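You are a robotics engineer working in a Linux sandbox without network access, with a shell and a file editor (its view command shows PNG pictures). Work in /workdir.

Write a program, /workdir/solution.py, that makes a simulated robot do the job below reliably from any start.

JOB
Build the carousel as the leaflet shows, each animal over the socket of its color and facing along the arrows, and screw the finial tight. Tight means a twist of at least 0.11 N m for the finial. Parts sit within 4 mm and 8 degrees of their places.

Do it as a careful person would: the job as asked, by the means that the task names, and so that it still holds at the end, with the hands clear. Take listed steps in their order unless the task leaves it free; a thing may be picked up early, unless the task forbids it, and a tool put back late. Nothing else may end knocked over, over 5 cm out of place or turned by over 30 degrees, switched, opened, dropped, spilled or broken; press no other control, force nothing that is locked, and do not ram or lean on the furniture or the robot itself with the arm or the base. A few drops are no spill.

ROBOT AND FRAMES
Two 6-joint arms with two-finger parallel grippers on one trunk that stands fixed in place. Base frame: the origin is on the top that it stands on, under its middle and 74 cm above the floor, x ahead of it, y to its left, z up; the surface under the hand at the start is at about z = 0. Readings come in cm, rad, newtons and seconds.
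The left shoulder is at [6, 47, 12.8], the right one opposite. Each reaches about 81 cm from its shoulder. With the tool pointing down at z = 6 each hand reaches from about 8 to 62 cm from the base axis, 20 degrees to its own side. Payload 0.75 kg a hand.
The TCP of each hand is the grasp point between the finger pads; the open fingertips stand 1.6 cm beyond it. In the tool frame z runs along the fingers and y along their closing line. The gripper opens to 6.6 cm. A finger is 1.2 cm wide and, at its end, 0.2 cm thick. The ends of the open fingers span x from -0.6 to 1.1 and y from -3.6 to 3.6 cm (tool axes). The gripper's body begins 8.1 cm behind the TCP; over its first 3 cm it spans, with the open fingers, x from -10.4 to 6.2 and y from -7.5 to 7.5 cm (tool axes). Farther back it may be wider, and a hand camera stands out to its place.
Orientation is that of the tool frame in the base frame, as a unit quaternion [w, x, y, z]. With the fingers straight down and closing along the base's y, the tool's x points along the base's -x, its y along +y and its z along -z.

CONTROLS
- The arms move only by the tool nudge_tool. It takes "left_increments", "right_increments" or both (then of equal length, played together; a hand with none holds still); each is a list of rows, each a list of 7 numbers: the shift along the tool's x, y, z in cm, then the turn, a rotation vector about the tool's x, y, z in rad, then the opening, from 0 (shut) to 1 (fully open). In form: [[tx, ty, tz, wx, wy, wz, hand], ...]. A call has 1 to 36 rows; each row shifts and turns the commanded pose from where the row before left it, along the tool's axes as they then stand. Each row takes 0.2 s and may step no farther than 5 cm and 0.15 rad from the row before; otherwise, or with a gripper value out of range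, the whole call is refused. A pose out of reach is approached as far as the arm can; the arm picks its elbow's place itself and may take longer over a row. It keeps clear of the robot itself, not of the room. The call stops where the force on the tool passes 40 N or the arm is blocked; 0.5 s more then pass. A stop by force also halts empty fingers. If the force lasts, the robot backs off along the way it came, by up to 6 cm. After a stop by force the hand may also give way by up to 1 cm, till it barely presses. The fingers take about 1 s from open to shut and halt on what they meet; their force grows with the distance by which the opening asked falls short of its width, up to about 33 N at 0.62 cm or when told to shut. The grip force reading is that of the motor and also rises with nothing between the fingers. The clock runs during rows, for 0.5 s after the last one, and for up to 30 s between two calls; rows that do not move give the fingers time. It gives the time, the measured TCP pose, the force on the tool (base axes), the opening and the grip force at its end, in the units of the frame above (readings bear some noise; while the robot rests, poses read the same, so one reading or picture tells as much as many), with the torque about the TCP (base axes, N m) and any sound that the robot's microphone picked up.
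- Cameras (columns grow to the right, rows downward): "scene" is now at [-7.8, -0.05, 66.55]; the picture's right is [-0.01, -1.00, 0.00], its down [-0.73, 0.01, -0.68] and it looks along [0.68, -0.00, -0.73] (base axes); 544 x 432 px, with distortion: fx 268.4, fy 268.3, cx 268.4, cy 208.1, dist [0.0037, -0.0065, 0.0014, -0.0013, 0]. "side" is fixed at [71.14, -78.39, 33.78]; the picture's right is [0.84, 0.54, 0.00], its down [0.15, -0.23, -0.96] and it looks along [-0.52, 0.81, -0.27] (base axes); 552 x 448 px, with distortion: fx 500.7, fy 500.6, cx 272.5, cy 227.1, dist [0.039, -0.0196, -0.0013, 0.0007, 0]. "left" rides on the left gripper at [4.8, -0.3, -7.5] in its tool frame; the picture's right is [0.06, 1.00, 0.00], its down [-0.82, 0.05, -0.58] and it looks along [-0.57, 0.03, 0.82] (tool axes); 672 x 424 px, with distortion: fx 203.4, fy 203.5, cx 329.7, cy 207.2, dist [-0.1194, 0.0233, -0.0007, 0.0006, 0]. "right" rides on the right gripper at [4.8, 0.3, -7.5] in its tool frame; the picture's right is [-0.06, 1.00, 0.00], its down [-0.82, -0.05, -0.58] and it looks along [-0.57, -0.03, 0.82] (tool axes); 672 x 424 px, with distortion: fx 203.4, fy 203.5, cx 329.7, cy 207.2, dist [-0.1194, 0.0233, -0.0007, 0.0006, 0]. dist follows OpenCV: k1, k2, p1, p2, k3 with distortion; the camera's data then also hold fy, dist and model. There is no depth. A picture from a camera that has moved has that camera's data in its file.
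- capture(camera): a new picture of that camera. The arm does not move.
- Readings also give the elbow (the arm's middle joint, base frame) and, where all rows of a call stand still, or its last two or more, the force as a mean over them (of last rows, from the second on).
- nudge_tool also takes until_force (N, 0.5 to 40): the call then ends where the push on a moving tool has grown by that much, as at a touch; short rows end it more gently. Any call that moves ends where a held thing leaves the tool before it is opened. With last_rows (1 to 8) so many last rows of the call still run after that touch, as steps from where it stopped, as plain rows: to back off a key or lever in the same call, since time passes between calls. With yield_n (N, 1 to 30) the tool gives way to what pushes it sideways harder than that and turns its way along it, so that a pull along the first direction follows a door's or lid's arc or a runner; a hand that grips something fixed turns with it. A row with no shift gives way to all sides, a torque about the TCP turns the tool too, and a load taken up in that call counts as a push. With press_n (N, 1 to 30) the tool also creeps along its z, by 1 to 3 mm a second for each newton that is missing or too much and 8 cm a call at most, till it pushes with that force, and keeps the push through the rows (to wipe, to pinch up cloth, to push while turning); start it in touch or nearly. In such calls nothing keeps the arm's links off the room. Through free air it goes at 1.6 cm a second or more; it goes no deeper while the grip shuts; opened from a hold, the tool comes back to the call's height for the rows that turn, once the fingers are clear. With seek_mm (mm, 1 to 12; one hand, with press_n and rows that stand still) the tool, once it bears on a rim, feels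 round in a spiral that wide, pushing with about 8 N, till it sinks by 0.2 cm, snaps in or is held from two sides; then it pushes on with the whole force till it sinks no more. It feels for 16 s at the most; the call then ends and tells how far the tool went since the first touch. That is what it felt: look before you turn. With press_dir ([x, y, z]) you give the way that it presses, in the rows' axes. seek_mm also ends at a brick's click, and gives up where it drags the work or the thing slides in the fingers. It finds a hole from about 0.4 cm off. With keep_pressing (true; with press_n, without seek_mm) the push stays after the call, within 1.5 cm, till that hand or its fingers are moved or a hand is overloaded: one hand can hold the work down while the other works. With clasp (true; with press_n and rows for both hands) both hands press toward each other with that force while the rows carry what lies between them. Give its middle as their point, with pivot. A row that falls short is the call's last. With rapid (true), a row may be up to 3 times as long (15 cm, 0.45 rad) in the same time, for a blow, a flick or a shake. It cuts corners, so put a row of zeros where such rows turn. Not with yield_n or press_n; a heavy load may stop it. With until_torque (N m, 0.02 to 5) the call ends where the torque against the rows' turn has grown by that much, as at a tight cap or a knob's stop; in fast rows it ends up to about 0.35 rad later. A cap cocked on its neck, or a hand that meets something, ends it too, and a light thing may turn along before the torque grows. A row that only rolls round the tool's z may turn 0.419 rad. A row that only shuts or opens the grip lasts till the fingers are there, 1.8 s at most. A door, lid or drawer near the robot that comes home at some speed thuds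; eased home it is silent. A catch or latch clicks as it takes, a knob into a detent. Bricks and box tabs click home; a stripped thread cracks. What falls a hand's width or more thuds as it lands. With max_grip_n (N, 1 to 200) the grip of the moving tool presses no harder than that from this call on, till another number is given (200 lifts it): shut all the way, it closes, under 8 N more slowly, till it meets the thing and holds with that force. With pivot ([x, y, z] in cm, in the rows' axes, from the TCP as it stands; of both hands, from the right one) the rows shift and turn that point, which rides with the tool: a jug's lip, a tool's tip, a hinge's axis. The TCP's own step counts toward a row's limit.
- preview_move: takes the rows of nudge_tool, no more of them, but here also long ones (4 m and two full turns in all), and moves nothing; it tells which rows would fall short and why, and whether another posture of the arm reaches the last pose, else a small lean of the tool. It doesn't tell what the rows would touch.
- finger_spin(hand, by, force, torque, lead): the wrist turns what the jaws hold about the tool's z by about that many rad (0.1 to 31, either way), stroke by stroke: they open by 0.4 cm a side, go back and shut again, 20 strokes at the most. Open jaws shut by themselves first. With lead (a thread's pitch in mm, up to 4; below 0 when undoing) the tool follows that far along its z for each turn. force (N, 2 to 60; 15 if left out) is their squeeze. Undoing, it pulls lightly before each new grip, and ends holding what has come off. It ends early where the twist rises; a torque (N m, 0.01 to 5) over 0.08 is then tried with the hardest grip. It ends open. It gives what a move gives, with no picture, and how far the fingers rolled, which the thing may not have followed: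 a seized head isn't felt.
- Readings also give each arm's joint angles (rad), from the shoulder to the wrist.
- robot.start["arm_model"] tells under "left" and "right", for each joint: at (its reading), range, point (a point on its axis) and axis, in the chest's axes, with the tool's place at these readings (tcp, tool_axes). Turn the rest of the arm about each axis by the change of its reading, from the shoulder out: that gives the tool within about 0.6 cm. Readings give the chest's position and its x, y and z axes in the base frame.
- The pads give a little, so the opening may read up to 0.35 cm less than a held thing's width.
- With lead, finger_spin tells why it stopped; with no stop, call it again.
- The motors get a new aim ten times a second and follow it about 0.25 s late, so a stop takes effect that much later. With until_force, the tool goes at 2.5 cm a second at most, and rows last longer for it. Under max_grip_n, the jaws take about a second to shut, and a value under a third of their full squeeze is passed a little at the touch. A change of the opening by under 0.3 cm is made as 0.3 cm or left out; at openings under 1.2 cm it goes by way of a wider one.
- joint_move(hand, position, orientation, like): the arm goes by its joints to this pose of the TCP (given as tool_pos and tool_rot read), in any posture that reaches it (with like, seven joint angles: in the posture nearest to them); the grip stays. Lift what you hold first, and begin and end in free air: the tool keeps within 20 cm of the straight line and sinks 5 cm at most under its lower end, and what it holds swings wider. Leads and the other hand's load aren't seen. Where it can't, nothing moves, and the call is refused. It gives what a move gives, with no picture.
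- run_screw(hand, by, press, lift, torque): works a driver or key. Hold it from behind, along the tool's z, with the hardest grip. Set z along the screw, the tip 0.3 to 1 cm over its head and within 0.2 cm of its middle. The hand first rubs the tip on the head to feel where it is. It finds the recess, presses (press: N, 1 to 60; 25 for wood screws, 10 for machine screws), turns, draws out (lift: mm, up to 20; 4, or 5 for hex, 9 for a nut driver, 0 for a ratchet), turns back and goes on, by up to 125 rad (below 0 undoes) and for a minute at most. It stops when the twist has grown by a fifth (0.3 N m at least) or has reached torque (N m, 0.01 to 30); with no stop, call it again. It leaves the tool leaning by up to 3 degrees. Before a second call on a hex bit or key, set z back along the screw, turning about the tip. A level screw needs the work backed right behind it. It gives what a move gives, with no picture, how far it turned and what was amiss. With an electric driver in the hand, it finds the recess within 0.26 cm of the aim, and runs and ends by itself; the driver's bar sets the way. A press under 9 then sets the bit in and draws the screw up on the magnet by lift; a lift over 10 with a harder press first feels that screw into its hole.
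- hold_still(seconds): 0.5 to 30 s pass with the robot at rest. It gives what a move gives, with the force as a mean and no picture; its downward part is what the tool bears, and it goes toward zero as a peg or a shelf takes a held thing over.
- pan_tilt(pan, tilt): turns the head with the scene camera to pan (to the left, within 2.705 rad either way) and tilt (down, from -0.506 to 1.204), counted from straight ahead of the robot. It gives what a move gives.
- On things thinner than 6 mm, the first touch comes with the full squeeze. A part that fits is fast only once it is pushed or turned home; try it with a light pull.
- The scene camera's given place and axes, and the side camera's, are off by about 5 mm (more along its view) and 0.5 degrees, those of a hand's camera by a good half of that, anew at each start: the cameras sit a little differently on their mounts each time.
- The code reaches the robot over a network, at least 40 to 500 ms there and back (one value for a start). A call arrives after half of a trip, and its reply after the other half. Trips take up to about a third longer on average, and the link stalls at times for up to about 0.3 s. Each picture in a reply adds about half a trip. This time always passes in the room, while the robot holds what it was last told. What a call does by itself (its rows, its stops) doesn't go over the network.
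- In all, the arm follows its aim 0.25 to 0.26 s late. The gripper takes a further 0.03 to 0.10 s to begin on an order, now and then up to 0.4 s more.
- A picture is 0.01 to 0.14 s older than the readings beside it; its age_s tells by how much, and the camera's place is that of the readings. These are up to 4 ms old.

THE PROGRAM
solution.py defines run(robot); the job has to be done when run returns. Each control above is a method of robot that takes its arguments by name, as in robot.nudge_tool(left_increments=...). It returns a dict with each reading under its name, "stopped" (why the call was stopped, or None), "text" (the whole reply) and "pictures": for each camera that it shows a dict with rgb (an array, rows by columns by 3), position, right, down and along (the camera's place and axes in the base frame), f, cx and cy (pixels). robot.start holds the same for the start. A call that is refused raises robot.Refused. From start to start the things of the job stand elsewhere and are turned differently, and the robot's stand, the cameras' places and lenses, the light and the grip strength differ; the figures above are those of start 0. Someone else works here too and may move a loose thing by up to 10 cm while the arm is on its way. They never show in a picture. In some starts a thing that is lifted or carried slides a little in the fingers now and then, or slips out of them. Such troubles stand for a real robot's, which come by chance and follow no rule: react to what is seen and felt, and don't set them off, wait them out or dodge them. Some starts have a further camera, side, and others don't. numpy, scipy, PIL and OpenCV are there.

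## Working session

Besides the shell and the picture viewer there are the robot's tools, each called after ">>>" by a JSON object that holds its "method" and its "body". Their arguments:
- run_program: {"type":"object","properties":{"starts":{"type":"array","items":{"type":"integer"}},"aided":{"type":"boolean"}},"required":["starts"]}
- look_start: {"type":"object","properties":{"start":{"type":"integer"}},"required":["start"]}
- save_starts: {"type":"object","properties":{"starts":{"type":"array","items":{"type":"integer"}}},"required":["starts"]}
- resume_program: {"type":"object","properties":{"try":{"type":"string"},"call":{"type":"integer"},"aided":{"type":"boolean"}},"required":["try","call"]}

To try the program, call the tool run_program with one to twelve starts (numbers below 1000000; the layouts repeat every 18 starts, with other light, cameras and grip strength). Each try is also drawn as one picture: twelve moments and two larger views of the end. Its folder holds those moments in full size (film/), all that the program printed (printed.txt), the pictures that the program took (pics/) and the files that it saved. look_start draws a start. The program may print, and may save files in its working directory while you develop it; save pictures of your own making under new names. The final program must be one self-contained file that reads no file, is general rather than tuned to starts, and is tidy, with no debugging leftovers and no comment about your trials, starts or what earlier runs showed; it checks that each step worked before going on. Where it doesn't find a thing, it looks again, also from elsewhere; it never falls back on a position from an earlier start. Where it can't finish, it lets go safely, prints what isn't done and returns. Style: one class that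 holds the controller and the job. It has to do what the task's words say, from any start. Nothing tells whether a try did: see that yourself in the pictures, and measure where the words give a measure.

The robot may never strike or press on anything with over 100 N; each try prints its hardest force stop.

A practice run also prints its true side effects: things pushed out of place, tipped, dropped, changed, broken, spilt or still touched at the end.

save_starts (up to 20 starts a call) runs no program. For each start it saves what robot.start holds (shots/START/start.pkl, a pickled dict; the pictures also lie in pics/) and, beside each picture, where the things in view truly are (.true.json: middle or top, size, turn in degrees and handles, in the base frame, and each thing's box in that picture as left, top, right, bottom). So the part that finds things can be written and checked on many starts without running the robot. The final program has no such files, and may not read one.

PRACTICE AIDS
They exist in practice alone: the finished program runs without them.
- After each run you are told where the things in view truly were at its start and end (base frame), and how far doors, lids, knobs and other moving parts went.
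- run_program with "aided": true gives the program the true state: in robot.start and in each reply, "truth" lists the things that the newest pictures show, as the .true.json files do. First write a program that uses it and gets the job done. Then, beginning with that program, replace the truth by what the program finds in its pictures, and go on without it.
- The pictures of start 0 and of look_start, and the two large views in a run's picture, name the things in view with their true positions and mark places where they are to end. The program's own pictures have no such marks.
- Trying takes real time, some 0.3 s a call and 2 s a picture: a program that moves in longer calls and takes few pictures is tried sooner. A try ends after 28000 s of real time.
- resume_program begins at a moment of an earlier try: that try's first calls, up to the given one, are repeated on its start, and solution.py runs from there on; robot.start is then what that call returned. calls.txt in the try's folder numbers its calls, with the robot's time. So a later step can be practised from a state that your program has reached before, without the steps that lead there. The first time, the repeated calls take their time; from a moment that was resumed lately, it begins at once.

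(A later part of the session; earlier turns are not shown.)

```bash
cd /workdir && cat src/c_vision.py src/d_motion.py
```

```text
# -------------------------------------------------------------------- vision

# hue, half its range, least saturation, least brightness
PAINTS = {"purple": (270, 26, 0.28, 0.10), "blue": (219, 16, 0.42, 0.14), "teal": (182, 20, 0.38, 0.13),
          "green": (125, 32, 0.28, 0.10), "yellow": (48, 15, 0.52, 0.20), "orange": (23, 11, 0.58, 0.22),
          "red": (0, 13, 0.48, 0.15), "pink": (332, 19, 0.30, 0.22), "wood": (35, 13, 0.32, 0.25)}
BOARD_COLOR = np.array([0.38, 0.405, 0.435])


def ramp(value):
    return np.clip(0.5 + value, 0, 1)


def picture_pose(picture):
    left, _, right = np.linalg.svd(np.stack([picture["right"], picture["down"], picture["along"]], 1))
    pose = shift(picture["position"])
    pose[:3, :3] = left @ right
    return pose


def make_view(picture, pose, gain):
    """A white-balanced picture with its camera's pose; `free` marks the pixels that nothing hides."""
    rgb = picture["rgb"] / np.float32(255)
    rgb *= np.float32(gain) + rgb ** 3 * np.float32(gain.mean() - gain)  # highlights carry less of the cast
    return SimpleNamespace(rgb=rgb, hsv=cv2.cvtColor(cv2.GaussianBlur(rgb, (0, 0), 0.6), cv2.COLOR_RGB2HSV),
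                           picture=picture, pose=pose, free=np.ones(rgb.shape[:2], bool), paints={},
                           focal=np.array([picture["f"], picture.get("fy", picture["f"])]),
                           middle=np.array([picture["cx"], picture["cy"]]),
                           lens=np.array(picture.get("dist", np.zeros(5)), float))


def pixels(view, points):
    """Where points given in the camera's axes show in the picture."""
    depth = np.maximum(points[..., 2], 1e-3)
    x, y = points[..., 0] / depth, points[..., 1] / depth
    k1, k2, p1, p2, k3 = view.lens
    square = np.minimum(x * x + y * y, 6)
    scale = 1 + square * (k1 + square * (k2 + square * k3))
    return view.middle + view.focal * np.stack([x * scale + 2 * p1 * x * y + p2 * (square + 2 * x * x),
                                                y * scale + 2 * p2 * x * y + p1 * (square + 2 * y * y)], -1)


def project(view, points):
    return pixels(view, carry(inverse(view.pose), points))


def sight(view, spots):
    """Lines of sight through pixels, in the camera's axes and at depth one."""
    flat = ((np.asarray(spots, float) - view.middle) / view.focal).reshape(-1, 1, 2)
    flat = cv2.undistortPointsIter(flat, np.eye(3), view.lens, None, None, (3, 30, 1e-9))[:, 0]
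    return np.c_[flat, np.ones(len(flat))]


def ground(view, spots, height):
    """The points at a height that show in these pixels."""
    rays, eye = sight(view, spots) @ view.pose[:3, :3].T, view.pose[:3, 3]
    return eye + rays * (height - eye[2]) / np.minimum(rays[:, 2:], -1e-3)


def paint_map(view, paint):
    """How much each pixel looks like a paint, from 0 to 1."""
    if paint not in view.paints:
        hue, saturation, value = np.moveaxis(view.hsv, 2, 0)
        if paint == "steel":
            match = np.ones(value.shape)
        elif paint == "board":
            match = ramp((view.rgb[..., 2] - view.rgb[..., 0]) / (value + 0.05) / 0.08) * ramp((0.42 - saturation) / 0.1)
        elif paint == "white":
            match = ramp((value - 0.15) / 0.1) * ramp((0.28 - saturation) / 0.1)
        elif paint == "brass":
            glint = ramp((value - 0.55) / 0.1) * ramp((saturation - 0.15) / 0.08) * ramp((11 - np.abs(hue - 57)) / 4)
            match = np.max([paint_map(view, "yellow"), glint, view.picture["rgb"].min(2) > 245], 0)
        elif paint == "striped":
            match = np.maximum(paint_map(view, "red"), ramp((value - 0.5) / 0.15) * ramp((0.16 - saturation) / 0.08))
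        else:
            middle, span, vivid, bright = PAINTS[paint]
            match = (ramp((span - np.abs((hue - middle + 180) % 360 - 180)) / 6)
                     * ramp((saturation - vivid) / 0.12) * ramp((value - bright) / 0.08))
        view.paints[paint] = match.astype(np.float32)
    return view.paints[paint]


def read_mask(mask, spots, border=4):
    """A mask's values at pixels; false near and beyond the picture's border."""
    spots = np.rint(spots)
    inside = np.all((spots >= border) & (spots < np.array(mask.shape[::-1]) - border), -1)
    inside[inside] = mask[spots[inside][:, 1].astype(int), spots[inside][:, 0].astype(int)] > 0
    return inside


def widen(mask, reach):
    disc = cv2.getStructuringElement(cv2.MORPH_ELLIPSE, (2 * reach + 1, 2 * reach + 1))
    return cv2.dilate(mask.astype(np.uint8), disc) > 0


def outline(view, corners, spacing):
    """Points along the outline of a convex piece, and the outline's direction at each, in the camera's axes."""
    ahead = corners[corners[:, 2] > 0.3]
    if len(ahead) < 3:
        return np.zeros((0, 3)), np.zeros((0, 3))
    starts = ahead[cv2.convexHull(np.float32(ahead[:, :2] / ahead[:, 2:]), returnPoints=False)[:, 0]]
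    ends = np.roll(starts, -1, 0)
    spans = np.minimum(length(pixels(view, ends) - pixels(view, starts)), 900) + 1e-6
    bounds = np.r_[0, np.cumsum(spans)]
    count = int(np.clip(bounds[-1] / spacing, 10, 300))
    marks = (np.arange(count) + 0.5) / count * bounds[-1]
    edge = np.searchsorted(bounds, marks) - 1
    share = (marks - bounds[edge]) / spans[edge]
    share = share * starts[edge, 2] / (share * starts[edge, 2] + (1 - share) * ends[edge, 2])
    along = (ends - starts)[edge]
    return starts[edge] + share[:, None] * along, unit(along)


def fill(mask, spots):
    if len(spots):
        cv2.fillPoly(mask, [np.int32(np.clip(spots, -4000, 4000) * 8)], 1, shift=3)


def silhouette(view, pieces, pose):
    """The pixels that convex pieces at a pose cover."""
    mask = np.zeros(view.free.shape, np.uint8)
    seen = inverse(view.pose) @ pose
    for corners in pieces:
        fill(mask, pixels(view, outline(view, carry(seen, corners), 2)[0]))
    return mask > 0


def find_edges(view, spots, normals, paint, reach, shade):
    """How far along each normal an edge lies, in pixels, and whether there is one.

    At the edge the paint ends (shade 0) or falls into shade (1), or the shade ends (-1).
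    """
    steps = np.arange(-reach - 3, reach + 3.1, 0.5)
    grid = np.float32(spots[:, None] + steps[:, None] * normals[:, None])
    colors = cv2.remap(view.rgb, grid, None, cv2.INTER_CUBIC)
    middle = np.arange(6, len(steps) - 6)
    change = colors[:, middle - 1] - colors[:, middle + 1]
    slope = np.maximum(change.sum(2) * 0.6 * shade, 0) if shade else length(change)
    score = slope / (slope + 0.1) * np.exp(-0.5 * (steps[middle] / (reach + 1)) ** 2)
    match = cv2.remap(paint_map(view, paint), grid, None, cv2.INTER_LINEAR)
    match = (match + np.roll(match, 1, 1) + np.roll(match, -1, 1)) / 3
    if shade >= 0:
        score *= match[:, middle - 3]
    if shade <= 0 and paint not in ("white", "steel"):
        score *= 1 - match[:, middle + 4]
    best = middle[score.argmax(1)]
    across = colors[np.arange(len(best))[:, None], best[:, None] + np.arange(-4, 5)]
    step = across[:, 0] - across[:, -1]
    contrast = np.sum(step ** 2, 1) + 1e-6
    cover = np.clip(np.sum((across - across[:, -1:]) * step[:, None], 2) / contrast[:, None], -0.2, 1.2)
    offsets = steps[best] - 2.25 + 0.5 * cover.sum(1)
    return offsets, (score.max(1) > 0.12) & (np.abs(offsets - steps[best]) < 1.1) & (contrast > 0.005)


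def leeway(eye, points, ring):
    """How far inside the other end of a bore the lines from an eye through points pass."""
    hits = eye + (points - eye) * (ring[:, 2:].mean() - eye[2]) / (points[:, 2:] - eye[2] + 1e-9)
    return BORE - length(hits[:, :2])


def contours(view, shape, seen):
    """A shape's visible outlines and bore rims: points in the camera's axes, their pixels, normals, paint and kind."""
    curves = []
    for paint, pieces in shape.coats.items():
        outlines, covered = [outline(view, carry(seen, corners), 3) for corners in pieces], None
        if len(pieces) > 1:
            covered = np.zeros(view.free.shape, np.uint8)
            for points, _ in outlines:
                fill(covered, pixels(view, points))
        curves.append((*(np.concatenate(part) for part in zip(*outlines)), paint, covered, 0))
    eye = inverse(seen)[:3, 3]
    for bore in shape.rims:
        if bore.facing * unit(eye - bore.points.mean(0))[2] > 0.4:
            along = bore.facing * unit(np.roll(bore.points, -1, 0) - np.roll(bore.points, 1, 0)) @ seen[:3, :3].T
            edges = [(bore.points, np.ones(len(along), bool), 1)]
            if bore.beyond is not None:
                near, far = leeway(eye, bore.points, bore.beyond), leeway(eye, bore.beyond, bore.points)
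                edges = [(bore.points, near < -0.13, 1), (bore.points, near > 0, 0),
                         (bore.beyond, far > 0.1, -1), (bore.beyond, (far > 0) & (far <= 0.1), 0)]
            curves += [(carry(seen, points[chosen]), along[chosen], bore.paint, None, shade) for points, chosen, shade in edges]
    for points, along, paint, covered, shade in curves:
        spots = pixels(view, points)
        tangents = unit(pixels(view, points + 1e-3 * along) - spots)
        normals = np.stack([tangents[:, 1], -tangents[:, 0]], 1)
        usable = read_mask(view.free, spots) & (length(points) < 2.4 * points[:, 2])
        if covered is not None:
            usable &= ~read_mask(covered, spots + 1.8 * normals)
        if usable.any():
            yield points[usable], spots[usable], normals[usable], paint, shade


def match_contour(view, shape, seen, reach):
    """Pairs points on a shape's contour with edges in the picture; `seen` is its pose in the camera's axes."""
    found, tried = [(np.zeros((0, 3)), np.zeros((0, 2)), np.zeros(0))], 0
    for points, spots, normals, paint, shade in contours(view, shape, seen):
        offsets, good = find_edges(view, spots, normals, paint, reach, shade)
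        found.append((carry(inverse(seen), points[good]), normals[good], (np.sum(spots * normals, 1) + offsets)[good]))
        tried += len(points)
    return *(np.concatenate(f) for f in zip(*found)), tried


def align(pairs, place, spread, reaches, start=None):
    """Fits parameters so that contours lie on the pictures' edges.

    `pairs` lists (view, shape); `place(parameters)` gives each shape's pose in its camera's axes;
    `spread` tells how far from zero each parameter is expected. Returns the parameters and the
    share of the visible contour that lies on an edge.
    """
    spread = np.asarray(spread, float)
    values = np.zeros(len(spread)) if start is None else np.array(start, float)
    share = 0.0
    for reach in reaches:
        matches = [match_contour(view, shape, seen, reach) for (view, shape), seen in zip(pairs, place(values))]

        def misses(trial):
            return np.concatenate([np.sum(pixels(view, carry(seen, points)) * normals, 1) - edges
                                   for (view, _), seen, (points, normals, edges, _) in zip(pairs, place(trial), matches)])

        miss = misses(values)
        slopes = np.stack([(misses(values + 1e-4 * step) - miss) / 1e-4 for step in np.eye(len(values))], 1)
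        for _ in range(3):
            weights = 1 / (1 + (4 * miss / reach) ** 2) / max(1, reach / 2)
            change = np.linalg.solve(slopes.T @ (slopes * weights[:, None]) + np.diag(spread ** -2),
                                     -slopes.T @ (miss * weights) - values / spread ** 2)
            values, miss = values + change, miss + slopes @ change
        share = np.sum(np.exp(-miss ** 2)) / max(12, sum(match[3] for match in matches))
    return values, share


def fit_pose(views, shape, pose, spread, reaches=(6, 4, 3, 2, 2), pivot=None):
    """Refines a shape's pose; `spread` holds shifts along, then turns about the axes of `pivot`."""
    pivot = shift(spot_of(pose, shape.middle)) if pivot is None else pivot
    eyes, local = [inverse(view.pose) @ pivot for view in views], inverse(pivot) @ pose

    def place(step):
        moved = twist(step) @ local
        return [eye @ moved for eye in eyes]

    step, share = align([(view, shape) for view in views], place, spread, reaches)
    return pivot @ twist(step) @ local, share


def best_fit(view, shape, poses, spread, reaches=(6, 4, 3, 2, 2), pivot=None, enough=0.7):
    """The best fit from several guesses, the likeliest first, and its score from 0 to 1."""
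    best = (poses[0], 0.0)
    for k, pose in enumerate(poses):
        pose, share = fit_pose([view], shape, pose, spread, reaches, pivot)
        score = share * min(1.0, 1.15 * coverage(view, shape, pose)[1])
        if score > best[1] + 0.08 * (k > 0):
            best = (pose, score)
        if best[1] > enough:
            break
    return best


def find_blobs(view, paint, least, allowed=True, bridge=0):
    """Masks of the connected patches of a paint, largest first; gaps up to twice `bridge` are closed."""
    painted = ~widen(~widen((paint_map(view, paint) > 0.5) & allowed, int(bridge)), int(bridge))
    count, labels, stats, _ = cv2.connectedComponentsWithStats(np.uint8(painted & view.free & allowed))
    areas = stats[:, cv2.CC_STAT_AREA]
    return [labels == k for k in sorted(range(1, count), key=lambda k: -areas[k])[:12] if areas[k] >= least]


def centroid(mask):
    return np.argwhere(mask).mean(0)[::-1]


def nearest_blob(view, paint, spot, size):
    """The patch of a paint that best passes for a thing of a size near a spot, or None."""
    scale = view.focal[0] / length(spot - view.pose[:3, 3])
    middle = project(view, [spot])[0]
    blobs = [(length(centroid(blob) - middle) / scale + 0.5 * abs(np.log(blob.sum() / (size * scale) ** 2)), k, blob)
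             for k, blob in enumerate(find_blobs(view, paint, 0.12 * (size * scale) ** 2, bridge=size * scale / 25))]
    return min(blobs)[2] if blobs and min(blobs)[0] < 3.5 + size / 4 else None


def tangent_planes(view, blob):
    """Planes through the camera that touch a patch all round, as normals and offsets."""
    rim = np.argwhere(widen(blob, 1) & ~blob)[:, ::-1]
    rays = unit(sight(view, rim) @ view.pose[:3, :3].T)
    middle = unit(rays.mean(0))
    across = unit(np.cross(middle, view.pose[:3, 1]))
    ways = carry(turn(Z, np.arange(24) * 15 * DEG), [(1, 0, 0)])[:, 0, :2] @ np.array([across, np.cross(middle, across)])
    reaches = rays @ ways.T / (rays @ middle)[:, None]
    normals = unit(ways - (reaches.max(0) - 0.5 / view.focal[0])[:, None] * middle)
    normals = normals[read_mask(view.free, rim[reaches.argmax(0)])]
    return normals, normals @ view.pose[:3, 3]


def attitudes(shape):
    """Orientations that cover all the ways in which a part may stand, lie or lean."""
    if shape.radius > 5:
        return np.eye(4)[None]
    rings = [(lean, max(1, round(np.sin(lean * DEG) * 28))) for lean in range(0, 91 if shape.two_ended else 181, 15)]
    axes = np.concatenate([turn(Z, np.arange(count) * 2 * np.pi / count) @ turn(Y, lean * DEG) for lean, count in rings])
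    spins = turn(Z, np.arange(1 if shape.rounded else 24) * 15 * DEG)
    return (axes[:, None] @ spins).reshape(-1, 4, 4)
< truncated lines 298-429 >
...hin the arm's limits (below 0: outside)."""
        local = inverse(arm.base) @ poses
        joints = backward(local)
        joints[..., 5] = wrap(joints[..., 5] - arm.offsets[5]) + arm.offsets[5]
        read = joints - arm.offsets
        room = np.minimum(read - LOWEST, HIGHEST - read).min(-1)
        room = np.minimum(room, (read[..., 2] - UPPER_BEND - 0.2) / 2)
        return joints, np.minimum(room, (WRIST_REACH - length(spot_of(local, -HAND * UP))) / 10)

    def drive(self, arm, commands, speed, rests=0, **options):
        """Sends joint commands as rows of tool steps, at most `speed` cm each."""
        corners = np.vstack([arm.command, commands])
        marks = np.linspace(0, len(corners) - 1, 40 * len(corners))
        dense = np.stack([np.interp(marks, np.arange(len(corners)), column) for column in corners.T], 1)
        poses = forward(dense)
        turns = np.arccos(np.clip((np.einsum("nij,nij->n", poses[1:, :3, :3], poses[:-1, :3, :3]) - 1) / 2, -1, 1))
        effort = np.max([length(np.diff(poses[:, :3, 3], axis=0)) / speed, turns / min(0.14, 0.07 * speed),
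                         np.abs(np.diff(dense, axis=0)).max(1) / 0.16], 0)
        effort = np.r_[0, np.cumsum(effort + 1e-9)]
        marks = np.linspace(0, effort[-1], int(effort[-1]) + 2)
        waypoints = np.stack([np.interp(marks, effort, column) for column in dense.T], 1)
        self.play(arm, np.vstack([waypoints[1:], np.tile(corners[-1], (rests, 1))]), **options)

    def play(self, arm, commands, **options):
        """Sends joint commands, one a row."""
        arm.parked = False
        for first in range(0, len(commands), 36):
            poses = forward(np.vstack([arm.command, commands[first:first + 36]]))
            rows = [[*map(float, untwist(step)), float(arm.opening / WIDEST)] for step in inverse(poses[:-1]) @ poses[1:]]
            reply = self.read(self.robot.nudge_tool(**{arm.name + "_increments": rows}, **options))
            arm.command = commands[first + len(rows) - 1]
            if reply["stopped"] or "out of reach" in reply["text"] or np.abs(wrap(arm.reading - arm.command)).max() > 0.2:
                arm.command = arm.reading
                raise Setback(f"the {arm.name} arm stopped: {reply['stopped'] or 'short of its goal'}")

    def reset(self, arm, joints):
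        """Sends the arm to joint readings by an absolute move, so that its command is known exactly."""
        pose = arm.shoulder @ forward(joints)
        x, y, z, w = Rotation.from_matrix(pose[:3, :3]).as_quat().tolist()
        self.read(self.robot.joint_move(hand=arm.name, position=pose[:3, 3].tolist(), orientation=[w, x, y, z]))
        arm.command = joints

    def glide(self, arm, path, speed=1.0, rests=0, free=True):
        """Follows joint angles, leading each joint by its play; in free air, also learns how the joints sag."""
        reached, command, ways, commands = arm.joints, arm.command, np.zeros(6), []
        for goal in np.atleast_2d(path):
            moving = np.abs(goal - reached) > 0.0012
            ways = np.where(moving, np.sign(goal - reached), ways)
            command = np.where(moving, goal - arm.offsets - arm.sag + ways * PLAY, command)
            reached = np.where(moving, goal, reached)
            commands.append(np.clip(command, LOWEST, HIGHEST))
        self.drive(arm, commands, speed, rests)
        if free:
            sag = np.clip(arm.reading - arm.command + ways * PLAY, -0.04, 0.04)
            arm.sag = np.where(ways != 0, sag, arm.sag)

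    def line(self, arm, goal, start=None, joints=None):
        """Joint angles along the tool's straight way to a pose."""
        start = self.tool(arm) if start is None else start
        step = untwist(inverse(start) @ goal)
        count = int(length(step[:3]) / 1.5 + length(step[3:]) / 0.1) + 1
        path = self.solve(arm, np.array([start @ twist(step * k / count) for k in range(1, count + 1)]))[0]
        path[:, 5] = np.unwrap(np.r_[(arm.joints if joints is None else joints)[5], path[:, 5]])[1:]
        return path

    def slide(self, arm, goal, speed=1.0, tolerance=None):
        """Moves straight to a pose; with a tolerance, corrects until the tool is read there."""
        self.glide(arm, self.line(arm, goal), speed)
        for _ in range(4 if tolerance else 0):
            if length(self.tool(arm)[:3, 3] - goal[:3, 3]) < tolerance:
                break
            self.glide(arm, self.line(arm, goal)[-1])

    def grip(self, arm, opening, **options):
        arm.opening = float(np.clip(opening, 0, WIDEST))
        self.play(arm, np.tile(arm.command, (2, 1)), **options)

    # ---- keeping clear

    def solids(self, without=None, floors=True):
        result = self.fixtures + FLOORS * floors
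        for thing in self.things:
            if thing is without:
                continue
            if thing.sure or thing.shape.rounded:
                result += [solid(piece, thing.shape.rounded, thing.pose) for piece in thing.shape.pieces]
            else:
                result.append(solid(lathe([(3, 0), (3, 4)]), True, thing.pose))
        return result

    def clearance(self, arm, joints, balls, solids):
        return self.gaps(arm, joints, balls, solids).min(-1)

    def gaps(self, arm, joints, balls, solids, horizon=9.0):
        """How far the forearm, and balls that ride with the tool, stay from the solids."""
        poses = self.tool(arm, joints)
        elbow = spot_of(arm.base @ turn(Z, joints[..., 0]) @ turn(Y, joints[..., 1]), UPPER_ARM)
        wrist = spot_of(poses, -HAND * UP)
        forearm = wrist[..., None, :] + np.linspace(0.1, 0.7, 6)[:, None] * (elbow - wrist)[..., None, :]
        points = np.concatenate([carry(poses, balls[:, :3]), forearm], -2)
        return distance(solids, points, horizon) - np.r_[balls[:, 3], np.full(6, 4.0)]

    def bulk(self, arm):
        """Balls that cover the gripper and what it holds."""
        if arm.load is None:
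            return hand_balls(max(arm.opening, arm.width))
        shape = arm.load.shape
        points = np.concatenate([shape.middle + (shape.corners[::2] - shape.middle) * scale for scale in (1, 0.66, 0.33)])
        return np.vstack([hand_balls(arm.width), np.c_[carry(arm.hold, points), np.full(len(points), 0.1)]])

    def raised(self, arm, joints, rise, radius):
        """Joint angles that lift the tool and draw the wrist in, turning the tool as little as can be."""
        now, height = unbend(joints)
        height = min(height + rise, 50)
        inward = now - min(now, radius, np.sqrt((WRIST_REACH - 1) ** 2 - height ** 2))
        step = spot_of(turn(Z, joints[0]), (-inward, 0, height - unbend(joints)[1]))
        result = joints + wrap(backward(shift(step) @ forward(joints)) - joints)
        return np.clip(result, LOWEST + arm.offsets + 0.03, HIGHEST + arm.offsets - 0.03)

    def travel(self, arm, goal, margin=2.0, tolerance=None):
        """Goes to joint angles by the lowest way that keeps a margin from everything."""
        for other in self.arms:
            if other is not arm and not other.parked:
                self.park(other)
        self.cross(arm, goal, margin)
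        if tolerance and length(self.tool(arm)[:3, 3] - self.tool(arm, goal)[:3, 3]) > tolerance:
            self.slide(arm, self.tool(arm, goal), tolerance=tolerance)

    def cross(self, arm, goal, margin):
        balls, solids, ends = self.bulk(arm), self.solids(arm.load), (arm.joints, goal)
        gaps = self.clearance(arm, np.array(ends), balls, solids)
        tips = self.tool(arm, np.array(ends))[:, :3, 3]
        best = (-np.inf, None)
        for level, radius in ((0, 60), (10, 60), (16, 60), (24, 60), (29, 60), (24, 36), (34, 40), (40, 26)):
            way = [[self.raised(arm, end, max(0, level - tip[2]) * share, 60 + (radius - 60) * (share > 1 - 1e-6))
                    for share in (0.25, 0.5, 0.75, 1)] for end, tip in zip(ends, tips)]
            corners = [ends[0], *way[0], *way[1][::-1], goal] if level else ends
            path = np.concatenate([np.linspace(a, b, int(np.abs(b - a) @ [40, 40, 35, 12, 14, 8]) + 2)[1:]
                                   for a, b in zip(corners, corners[1:])])
            away = length(self.tool(arm, path)[:, None, :3, 3] - tips)
            needed = np.minimum(margin, (gaps - 0.25 + 0.12 * away).min(1))
            spare = (self.clearance(arm, path, balls, solids) - needed).min()
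            best = max(best, (spare, path), key=lambda option: option[0])
            if spare >= 0:
                break
        self.glide(arm, best[1], speed=3.0 if arm.load else 4.0)

    def park(self, arm):
        self.cross(arm, PARKED, 3.0)
        arm.parked = True

    # ---- calibration

    def look(self, arm):
        picture = self.robot.capture(camera=arm.name)["pictures"][arm.name]
        reading = backward(inverse(arm.shoulder) @ picture_pose(picture) @ inverse(CAMERA_MOUNT[arm.name]))
        arm.view = self.hand_view(arm, picture, reading, arm.width)
        return arm.view

    def hand_view(self, arm, picture, reading, width):
        tool = self.tool(arm, reading + arm.offsets)
        view = make_view(picture, tool @ arm.mount, arm.gain)
        view.tool, view.reading = tool, reading
        fingers, dark = silhouette(view, finger_pieces(width), tool), (view.hsv[..., 2] < 0.3) & (view.hsv[..., 1] < 0.5)
        view.free = ~widen(~widen(~fingers, 3) | widen(fingers, 6) & dark, 2)
        return view

    def viewpoint(self, arm, target, attitude, span, angle=14 * DEG):
        """Tool poses that show a target just beyond the fingertips, `span` from the camera."""
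        ahead = arm.mount[:3, 3] + span * np.array([-np.sin(angle), 0, np.cos(angle)])
        return shift(target) @ attitude @ shift(-ahead)

    def bearing(self, arm, spot):
        return heading(np.asarray(spot)[..., :2] - arm.base[:2, 3])

    def find_board(self):
        """Finds the work board with the head camera and makes it the world's frame."""
        for pan, tilt in ((0, 1.0), (0, 0.8), (0.4, 0.9), (-0.4, 0.9)):
            self.robot.pan_tilt(pan=pan, tilt=tilt)
            picture = self.robot.capture(camera="scene")["pictures"]["scene"]
            view = make_view(picture, picture_pose(picture), np.ones(3))
            for blob in find_blobs(view, "purple", 600)[:3]:
                guess = shift(np.r_[ground(view, [centroid(blob)], 2.2)[0, :2], 0])
                self.head_gain = self.balance([view], guess)
                view = make_view(picture, view.pose, self.head_gain)
                step, share = align([(view, BOARD), (view, BASE)],
                                    lambda x: [inverse(view.pose @ twist(x[3:])) @ guess @ twist([*x[:2], 0, 0, 0, x[2]])] * 2,
                                    [3, 3, 0.2] + [0.4] * 3 + [0.006] * 3, (16, 10, 6, 4, 3, 2))
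                if share > 0.5:
                    return guess @ twist([*step[:2], 0, 0, 0, step[2]])
        raise Setback("the work board is not in view")

    @staticmethod
    def balance(views, board):
        """Color gains that give the board its own color."""
        samples = np.concatenate([view.picture["rgb"][silhouette(view, BOARD.pieces, board) & view.free][::7] for view in views])
        samples = samples[(np.ptp(samples, axis=1) < 0.4 * samples.max(1)) & (samples.max(1) < 185)]
        return BOARD_COLOR * 255 / np.median(samples, 0)

    def calibrate(self, arm):
        """Finds the joints' offsets and the camera's true mount from pictures of the board."""
        views = []
        for (x, y), azimuth, tilt, roll in CALIBRATION_VIEWS:
            target = (x, y * arm.side, 2.6)
            attitude = aim(self.bearing(arm, target) + azimuth * DEG * arm.side, (tilt + np.arange(0, 25, 4)) * DEG, roll * DEG)
            joints, room = self.solve(arm, self.viewpoint(arm, target, attitude, np.array(36 if y == 0 else 28)))
            usable = (room > 0.05) & (self.clearance(arm, joints, self.bulk(arm), self.solids()) > 4)
            if usable.any():
                self.travel(arm, joints[usable.argmax()], margin=5)
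                views.append(self.look(arm))
        arm.gain = self.balance(views, np.eye(4))
        views = [self.hand_view(arm, view.picture, view.reading, arm.width) for view in views]
        readings, base = np.array([view.reading for view in views]), arm.base
        spread = np.r_[[0.04] * 6, 0.8, 0.8, 0.25, [0.002] * 3, [0.3] * 3, [0.006] * 3]

        def cameras(x):
            return base @ twist(x[6:12]) @ forward(readings + x[:6]) @ CAMERA_MOUNT[arm.name] @ twist(x[12:])

        values = np.zeros(len(spread))
        for _ in range(3):
            marks = {}
            for k, (view, camera) in enumerate(zip(views, cameras(values))):
                view.pose = camera
                expected, blobs = silhouette(view, BASE.pieces, np.eye(4)) & view.free, find_blobs(view, "purple", 2500)
                if blobs and 0.6 < blobs[0].sum() / max(1, expected.sum()) < 1.6:
                    marks[k] = project(view, [BASE.middle])[0] + centroid(blobs[0]) - centroid(expected)
            if len(marks) < 3:
                raise Setback(f"the {arm.name} camera does not show the base")
            values = least_squares(lambda x: np.r_[x / spread, np.concatenate(
                [pixels(views[k], spot_of(inverse(cameras(x)[k]), BASE.middle)) - mark for k, mark in marks.items()]) / 3],
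                values, loss="soft_l1").x
        values, share = align([(view, shape) for view in views for shape in (BOARD, BASE)],
                              lambda x: np.repeat(inverse(cameras(x)), 2, 0), spread, (14, 9, 6, 4, 3, 2, 2), values)
        if share < 0.45:
            raise Setback(f"the {arm.name} camera's pictures do not fit the board")
        arm.offsets, arm.base = values[:6], base @ twist(values[6:12])
        arm.mount, arm.joints = CAMERA_MOUNT[arm.name] @ twist(values[12:]), arm.reading + values[:6]
        return share

    def prepare(self):
        """Clears the view, finds the board and calibrates both arms."""
        for arm in self.arms:
            self.slide(arm, shift([-3, 0, 32 - self.tool(arm)[2, 3]]) @ self.tool(arm), speed=4)
            self.glide(arm, [np.r_[0, arm.joints[1:]], PARKED], speed=4)
            arm.parked = True
        self.to_world = to_world = inverse(self.find_board())
        self.fixtures = FIXTURES + [solid(lathe([(6, 0), (6, 3)]), True, to_world),
                                    solid(block((-8, -3, 0), (3, 3, 70)), False, to_world)]
        for arm in self.arms:
            arm.base = to_world @ arm.shoulder
            self.fixtures.append(solid(lathe([(12, -12.8), (12, -10.5)]), True, arm.base))
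            self.fixtures.append(solid(lathe([(9.5, -12.8), (9.5, 3)]), True, arm.base))
        for spot in RACK_SPOTS:
            self.note(POLE, shift(spot), True)
        self.note(WASHER, shift(WASHER_SPOT), True)
        for arm in self.arms:
            self.calibrate(arm)
```

```bash
cd /workdir && cat src/e_find.py src/f_plan.py
```

```text
    # ---- finding the parts

    def note(self, shape, pose, sure):
        thing = SimpleNamespace(shape=shape, pose=pose, sure=sure, seated=False, socket=None, area=0.0)
        self.things.append(thing)
        return thing

    def forget(self, thing):
        self.things = [other for other in self.things if other is not thing]

    def head_view(self):
        """A head picture, aligned with the board, with the arms and the leaflet masked."""
        picture = self.robot.capture(camera="scene")["pictures"]["scene"]
        view = make_view(picture, self.to_world @ picture_pose(picture), self.head_gain)
        hidden = np.uint8(silhouette(view, [LEAFLET], np.eye(4)))
        for arm in self.arms:
            balls, tool = self.bulk(arm), self.tool(arm)
            elbow = spot_of(arm.base @ turn(Z, arm.joints[0]) @ turn(Y, arm.joints[1]), UPPER_ARM)
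            links = np.r_[np.linspace(arm.base[:3, 3], elbow, 10), np.linspace(elbow, spot_of(tool, -HAND * UP), 10)]
            points = carry(inverse(view.pose), np.r_[carry(tool, balls[:, :3]), links])
            for point, radius in zip(points, np.r_[balls[:, 3], np.full(20, 4.0)] + 0.7):
                if point[2] > 10:
                    cv2.circle(hidden, np.int32(pixels(view, point)).tolist(), int(view.focal[0] * radius / point[2]), 1, -1)
        view.free = hidden == 0
        start = view.pose
        step, _ = align([(view, BOARD), (view, BASE)], lambda x: [inverse(start @ twist(x))] * 2,
                        [0.5] * 3 + [0.01] * 3, (8, 5, 3, 2))
        view.pose = start @ twist(step)
        return view

    def survey(self):
        """Forgets things that the head camera shows to be gone, and notes the patches that nothing explains."""
        view = self.head_view()
        for thing in self.things:
            if not thing.seated and thing.shape is not POLE:
                visible, painted = coverage(view, thing.shape, thing.pose)
                if visible > 0.6 and (not thing.sure or painted < 0.35):
                    self.forget(thing)
        view.free &= silhouette(view, [carry(self.to_world, block((3, -54, 0), (63, 54, 0)))], np.eye(4))
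        self.note_patches(view)
        if any(thing.seated and thing.shape is PLATFORM for thing in self.things):
            self.track_platform(view)

    def track_platform(self, view, span=0.25):
        """Measures how the platform has turned on the mast, and turns what rides on it along."""
        platform, free = self.seated(PLATFORM), view.free
        others = [carry(t.pose, piece) for t in self.things if t.sure and t.pose[2, 3] > platform.pose[2, 3] + 0.5
                  and (t.seated or t.shape.radius > 5) for piece in t.shape.pieces]
        view.free = free & ~widen(silhouette(view, others + MAST.pieces, np.eye(4)), 1)
        guesses = platform.pose @ turn(Z, np.array([0, -0.4, 0.4, -1, 1]) * span)
        found = [fit_pose([view], PLATFORM, pose, [0.2, 0.2, 0.1, 1e-4, 1e-4, 0.1], (6, 4, 3, 2))[0] for pose in guesses]
        votes = [sum(np.sum(silhouette(view, PLATFORM.coats[paint], pose) & view.free & (paint_map(view, paint) > 0.5))
                     for paint in SOCKET_PAINTS) * (1 + 0.05 * (k == 0)) for k, pose in enumerate(found)]
        view.free = free
        if max(votes) > 1.5 * (view.focal[0] / length(view.pose[:3, 3] - platform.pose[:3, 3])) ** 2:
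            turned = turn(Z, heading(found[np.argmax(votes)][:3, 0]) - heading(platform.pose[:3, 0]))
            for thing in self.things:
                if thing is platform or thing.seated and thing.socket:
                    thing.pose = turned @ thing.pose

    def note_patches(self, view):
        """Notes a guess for each colored patch that no known thing explains."""
        scale = view.focal[0] / view.pose[2, 3]
        for shapes in ([PLATFORM], [CANOPY], *([s for s in SMALL_PARTS if s.patch == paint] for paint in PAINTS)):
            shapes = [shape for shape in shapes if self.wanted(shape)]
            if not shapes:
                continue
            paint, large = shapes[0].patch, shapes[0].radius > 5
            known = silhouette(view, BASE.pieces * (paint == "purple") + [
                carry(thing.pose, piece) for thing in self.things for coat, pieces in thing.shape.coats.items()
                for piece in pieces if paint in (coat, thing.shape.patch) or thing.shape.radius > 5 and not thing.sure], np.eye(4))
            paint = "brass" if shapes[0] is WASHER else paint
            for blob in find_blobs(view, paint, (25 if large else 0.5) * scale ** 2, ~widen(known, int(0.7 * scale)), large * 1.5 * scale):
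                rim = ground(view, np.argwhere(blob)[:, ::-1], 2.0)
                area = blob.sum() * (length(rim.mean(0) - view.pose[:3, 3]) / view.focal[0]) ** 2
                narrow, wide = sorted(cv2.minAreaRect(np.float32(rim[:, :2]))[1])
                if narrow > 11 and wide < 26 if large else 1 < area < 45:
                    shape = min(shapes, key=lambda s: abs(np.log(area / s.area)))
                    spot = (rim.min(0) + rim.max(0)) / 2
                    self.note(shape, shift([*spot[:2], self.floor(spot)]), False).area = area

    def wanted(self, shape):
        """Whether a part of this shape is not yet accounted for."""
        return sum(thing.shape is shape and thing.sure for thing in self.things) < shape.count

    @staticmethod
    def floor(spot):
        return BOARD_TOP * bool(np.all(np.abs(spot[:2] - BOARD.middle[:2]) < np.ptp(BOARD.corners[:, :2], axis=0) / 2))

    def mask(self, view, thing):
        """Masks what stands in front of a thing, and other things of its color."""
        eye, spot = view.pose[:3, 3], spot_of(thing.pose, thing.shape.middle)
        pieces = BASE.pieces * (thing.shape.patch == "purple")
        for other in self.things:
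            if other is not thing and other.sure:
                pieces += [carry(other.pose, piece) for paint, coat in other.shape.coats.items() for piece in coat
                           if thing.shape.patch in (paint, other.shape.patch)
                           or length(spot_of(other.pose, piece.mean(0)) - eye) < length(spot - eye) - 1.5]
        view.free &= ~widen(silhouette(view, pieces, np.eye(4)), 4)
        return view

    def vantage(self, arm, thing, taken):
        """Joint angles for a clear, slanting look at a thing from a side not yet taken, and their cost."""
        spot, solids = spot_of(thing.pose, thing.shape.middle), self.solids(thing)
        azimuths, tilts, rolls, spans = np.array(list(product(range(-90, 91, 15), (0, 15, 30, 45), (0, 90, 180, -90), (0, 5)))).T
        poses = self.viewpoint(arm, spot, aim(self.bearing(arm, spot) + azimuths * DEG, tilts * DEG, rolls * DEG),
                               (14 + 1.2 * max(thing.shape.radius, thing.shape.height / 2) + spans)[:, None])
        joints, room = self.solve(arm, poses)
        ways = unit((poses @ arm.mount)[:, :3, 3] - spot)
        costs = np.abs(joints - arm.joints) @ [1, 1, 1, 0.3, 0.3, 0.25] + 3 * np.abs(np.arccos(ways[:, 2]) - 33 * DEG) + spans / 8
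        for way in taken:
            costs += 8 * np.maximum(0, 45 * DEG - np.arccos(np.clip(ways @ way, -1, 1)))
        costs[room < 0.05] = np.inf
        order = np.argsort(costs)[:min(120, np.isfinite(costs).sum())]
        if not len(order):
            return np.inf, None, None
        lines = spot + ways[order, None] * np.arange(2.0, 14)[:, None]
        costs = costs[order] + 2.5 * np.maximum(0, 1.2 - distance(solids, lines).min(1))
        costs[self.clearance(arm, joints[order], self.bulk(arm), self.solids()) < 1.8] = np.inf
        return costs.min(), joints[order[costs.argmin()]], ways[order[costs.argmin()]]

    def examine(self, thing):
        """Looks at a thing closely to tell what it is and how it lies; forgets it if it is not there."""
        spot = spot_of(thing.pose, thing.shape.middle)
        arm = min(self.arms, key=lambda a: length(spot[:2] - a.base[:2, 3]) + 6 * a.parked)
        shapes = [thing.shape]
        if not thing.sure and thing.shape.radius < 5:
            shapes += [s for s in SMALL_PARTS if s.patch == thing.shape.patch and s is not thing.shape and self.wanted(s)]
        views, taken, score = [], [], 0.0
        arm.opening = WIDEST
        for _ in range(4):
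            cost, joints, way = self.vantage(arm, thing, taken)
            if np.isinf(cost):
                break
            self.travel(arm, joints)
            views.append(self.mask(self.look(arm), thing))
            taken.append(way)
            if len(views) > 1:
                shape, (pose, score) = max(((s, locate(views, s, spot)) for s in shapes), key=lambda option: option[1][1])
                if score > 0.75 or pose is None and len(views) > 2:
                    break
        if score < 0.55:
            self.forget(thing)
            return False
        thing.shape, thing.pose, thing.sure = shape, settle(views, shape, pose), True
        return True

    # ---- planning a part's way to its place

    def station(self, shape, socket):
        """Where a part belongs: its seats with their costs, and the point at which it first meets its rod or socket."""
        below = [thing for thing in self.things if thing.seated and thing.socket == socket]
        if socket is None:
            seat, mouth = shift((BASE_TOP + sum(thing.shape.height for thing in below)) * UP), MAST_TOP * UP
        else:
            foot = self.seated(PLATFORM).pose @ turn(Z, SOCKET_PAINTS.index(socket) * np.pi / 2) @ shift([SOCKET_CIRCLE, 0, 0])
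            rise = SOCKET_FLOOR if shape is POLE else SOCKET_TOP + sum(t.shape.height for t in below if t.shape is not POLE)
            seat = foot @ shift(rise * UP) @ turn(Z, np.pi / 2)
            mouth = spot_of(foot, (SOCKET_TOP if shape is POLE else SOCKET_FLOOR + POLE.height) * UP)
        yaws = np.arange(24 if shape.rounded else 1) * 15 * DEG
        costs = 2 * np.sin(2 * yaws) ** 2 * (shape is PLATFORM)
        return SimpleNamespace(shape=shape, socket=socket, seats=seat @ turn(Z, yaws), costs=costs, mouth=mouth,
                               depth=mouth[2] - seat[2, 3])

    def seated(self, shape, socket=None):
        return next(thing for thing in self.things if thing.seated and thing.shape is shape and thing.socket == socket)

    def stretch(self, arm, tools, rise):
        """Joint angles for tool poses, and what it costs to work there and `rise` higher so near the arm's limits."""
        joints, room = self.solve(arm, tools)
        above, higher = self.solve(arm, shift(rise * UP) @ tools)
        room = np.minimum(room, higher)
        usable = (room > 0.03) & (np.abs(above - joints).max(-1) < 0.3 + 0.07 * rise)
        return joints, np.where(usable, 2 * np.exp(-np.maximum(room, 0) / 0.1), np.inf)

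    def crowding(self, arm, joints, widths, solids):
        """What it costs to have the hand at joint angles, opened round a width, so near the floor and the solids."""
        costs = np.zeros(len(joints))
        for width in np.unique(widths):
            balls = hand_balls(min(width + SLACK, WIDEST))
            needed = np.r_[0.1 + 0.04 * (1.6 - balls[:, 2]), np.ones(6)]
            for bodies, weight, scale in ((FLOORS, 1.0, 0.15), (solids, 3.0, 0.4)):
                chosen = np.flatnonzero((widths == width) & np.isfinite(costs))
                spare = (self.gaps(arm, joints[chosen], balls, bodies, 6.0) - needed).min(1)
                costs[chosen] += np.where(spare < 0, np.inf, weight * np.exp(-np.abs(spare) / scale))
        return costs

    def rest_costs(self, arm, shape, poses, solids, allowed=True):
        """The cost of each hold on a part at each resting pose, and the best twin of that pose."""
        holds, turned = holds_of(shape.name), poses[:, None] @ twins(shape)
        upward = np.einsum("ptj,hkj->pthk", turned[..., 2, :3], holds.poses[:, 1:3, :3])
        costs = np.full(upward.shape[:3], np.inf)
        chosen = np.nonzero((np.abs(upward[..., 0]) < 0.5) & (upward[..., 1] < -0.5) & allowed)
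        joints, strain = self.stretch(arm, turned[chosen[:2]] @ inverse(holds.poses)[chosen[2]], 5.0)
        usable = np.isfinite(strain)
        strain[usable] += self.crowding(arm, joints[usable], holds.widths[chosen[2]][usable], solids)
        costs[chosen] = strain + holds.costs[chosen[2]] + 4 * upward[chosen][:, 0] ** 2
        return costs.min(1), costs.argmin(1)

    def lowering_costs(self, arm, station, entries, widths, solids):
        """The cost of threading a part from tool poses at the mouth, and how deep the hand can follow it."""
        least, lowest = min(station.depth, 1.2 + (station.shape is not WASHER) * 0.6), station.depth
        costs = self.stretch(arm, shift(-least * UP) @ entries, least + 3.0)[1]
        best, depths = np.full(len(entries), np.inf), np.zeros(len(entries))
        previous = self.solve(arm, entries)[0]
        for depth in (-1.5, *np.linspace(least, lowest, int((lowest - least) / 1.6) + 1)):
            chosen = np.flatnonzero(np.isfinite(costs))
            joints, room = self.solve(arm, shift(-depth * UP) @ entries[chosen])
            near = self.crowding(arm, joints, widths[chosen], solids)
            near[(room < 0.03) | (np.abs(joints - previous[chosen]).max(1) > 0.6)] = np.inf
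            previous[chosen] = joints
            costs[chosen] += 0.25 * near
            total = costs[chosen] + near + (lowest - depth) * (0.25 if station.shape.rounded else 2.0)
            better = (total < best[chosen]) & (depth > 0)
            best[chosen[better]], depths[chosen[better]] = total[better], depth
        return best, depths

    def finish_costs(self, arm, station, solids):
        """The cost of each hold for putting a part in its place."""
        holds = holds_of(station.shape.name)
        chosen, costs = np.flatnonzero(np.isfinite(holds.threading)), np.full(len(holds.costs), np.inf)
        entries = shift(station.depth * UP) @ station.seats[:, None] @ inverse(holds.poses[chosen])
        lowering = self.lowering_costs(arm, station, entries.reshape(-1, 4, 4),
                                       np.tile(holds.widths[chosen], len(entries)), solids)[0]
        costs[chosen] = (lowering.reshape(len(entries), -1) + station.costs[:, None]).min(0) + holds.threading[chosen]
        return costs

    def rests(self, thing, solids):
        """Poses in which a part may be set down on the way, each with a cost."""
        shape, reach = thing.shape, max(thing.shape.radius, thing.shape.height / 2)
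        grid = np.array([(x, y, 0.0) for x in np.arange(-25, 14, 1.5) for y in np.arange(-38, 39, 1.5)])
        grid[:, 2] = [self.floor(spot) for spot in grid]
        edge = np.abs(np.max(np.abs(grid[:, :2] - BOARD.middle[:2]) - np.ptp(BOARD.corners[:, :2], axis=0) / 2, 1))
        room = np.minimum(distance(solids, grid + 0.8 * UP, 9.0 + reach), edge + 3.0) - reach
        grid, room = grid[(room > 2.5) & (edge > reach + 0.3)], room[(room > 2.5) & (edge > reach + 0.3)]
        if not len(grid):
            return np.zeros((0, 4, 4)), np.zeros(0)
        anchors = (thing.pose[:2, 3], (-18, 0), (-15, 10), (-15, -10), (0, 22), (0, -22), (8, 14), (8, -14))
        spots = grid[sorted({np.argmax(room - 0.35 * length(grid[:, :2] - anchor)) for anchor in anchors})]
        yaws = turn(Z, np.arange(12) * 30 * DEG)
        stands = [(np.eye(4), 0.0)] if len(twins(shape)) > 1 else [(yaw, 0.0) for yaw in yaws]
        if shape is FINIAL:
            stands += [(yaw @ turn(Y, lean * DEG), lean / 5) for yaw in yaws for lean in (10, 20)]
        if not shape.rounded:
            stands += [(yaw @ turn(X, lean * DEG), 0.0) for yaw in yaws for lean in (90, -90) if lean_of(thing.pose) > 0.5]
        if shape is POLE:
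            stands = [(yaw @ turn(Y, np.pi / 2), 3.0) for yaw in yaws[:6]]
        poses, costs = [], []
        for spot, (attitude, cost) in product(spots, stands):
            middle = spot_of(attitude, shape.middle)
            poses.append(shift(spot - [*middle[:2], carry(attitude, shape.corners)[:, 2].min()]) @ attitude)
            costs.append(cost)
        return np.array(poses), np.array(costs)

    def plan(self, thing, station):
        """The next move of a part: the arm, the hold, the part's pose as it is taken, and a rest (None: its place)."""
        shape, solids = thing.shape, self.solids(thing, floors=False)
        picks, turned = map(np.array, zip(*(self.rest_costs(arm, shape, thing.pose[None], solids) for arm in self.arms)))
        picks, finish = picks[:, 0], np.array([self.finish_costs(arm, station, solids) for arm in self.arms])
        onward, rests, table = np.full(picks.shape, np.inf), [], None
        if (picks + finish).min() > REGRASP:
            rests, extra = self.rests(thing, solids)
        if len(rests):
            allowed = (holds_of(shape.name).costs < 0.2) | np.isfinite(picks).any(0) | np.isfinite(finish).any(0)
            table = np.array([self.rest_costs(arm, shape, rests, solids, allowed)[0] for arm in self.arms])
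            value = REGRASP + extra + (table + finish[:, None]).min((0, 2))
            value = np.minimum(value, REGRASP + extra + (table + (table + value[:, None]).min(1, keepdims=True)).min((0, 2)))
            table = table + value[:, None]
            onward = table.min(1)
        totals = picks + np.minimum(finish, onward)
        side, hold = np.unravel_index(totals.argmin(), totals.shape)
        if np.isinf(totals[side, hold]):
            raise Setback(f"no way to take the {shape.name} to its place")
        return SimpleNamespace(arm=self.arms[side], hold=holds_of(shape.name).poses[hold], width=holds_of(shape.name).widths[hold],
                               pose=thing.pose @ twins(shape)[turned[side, 0, hold]], cost=totals[side, hold],
                               rest=None if finish[side, hold] <= onward[side, hold] else rests[table[side, :, hold].argmin()])
```

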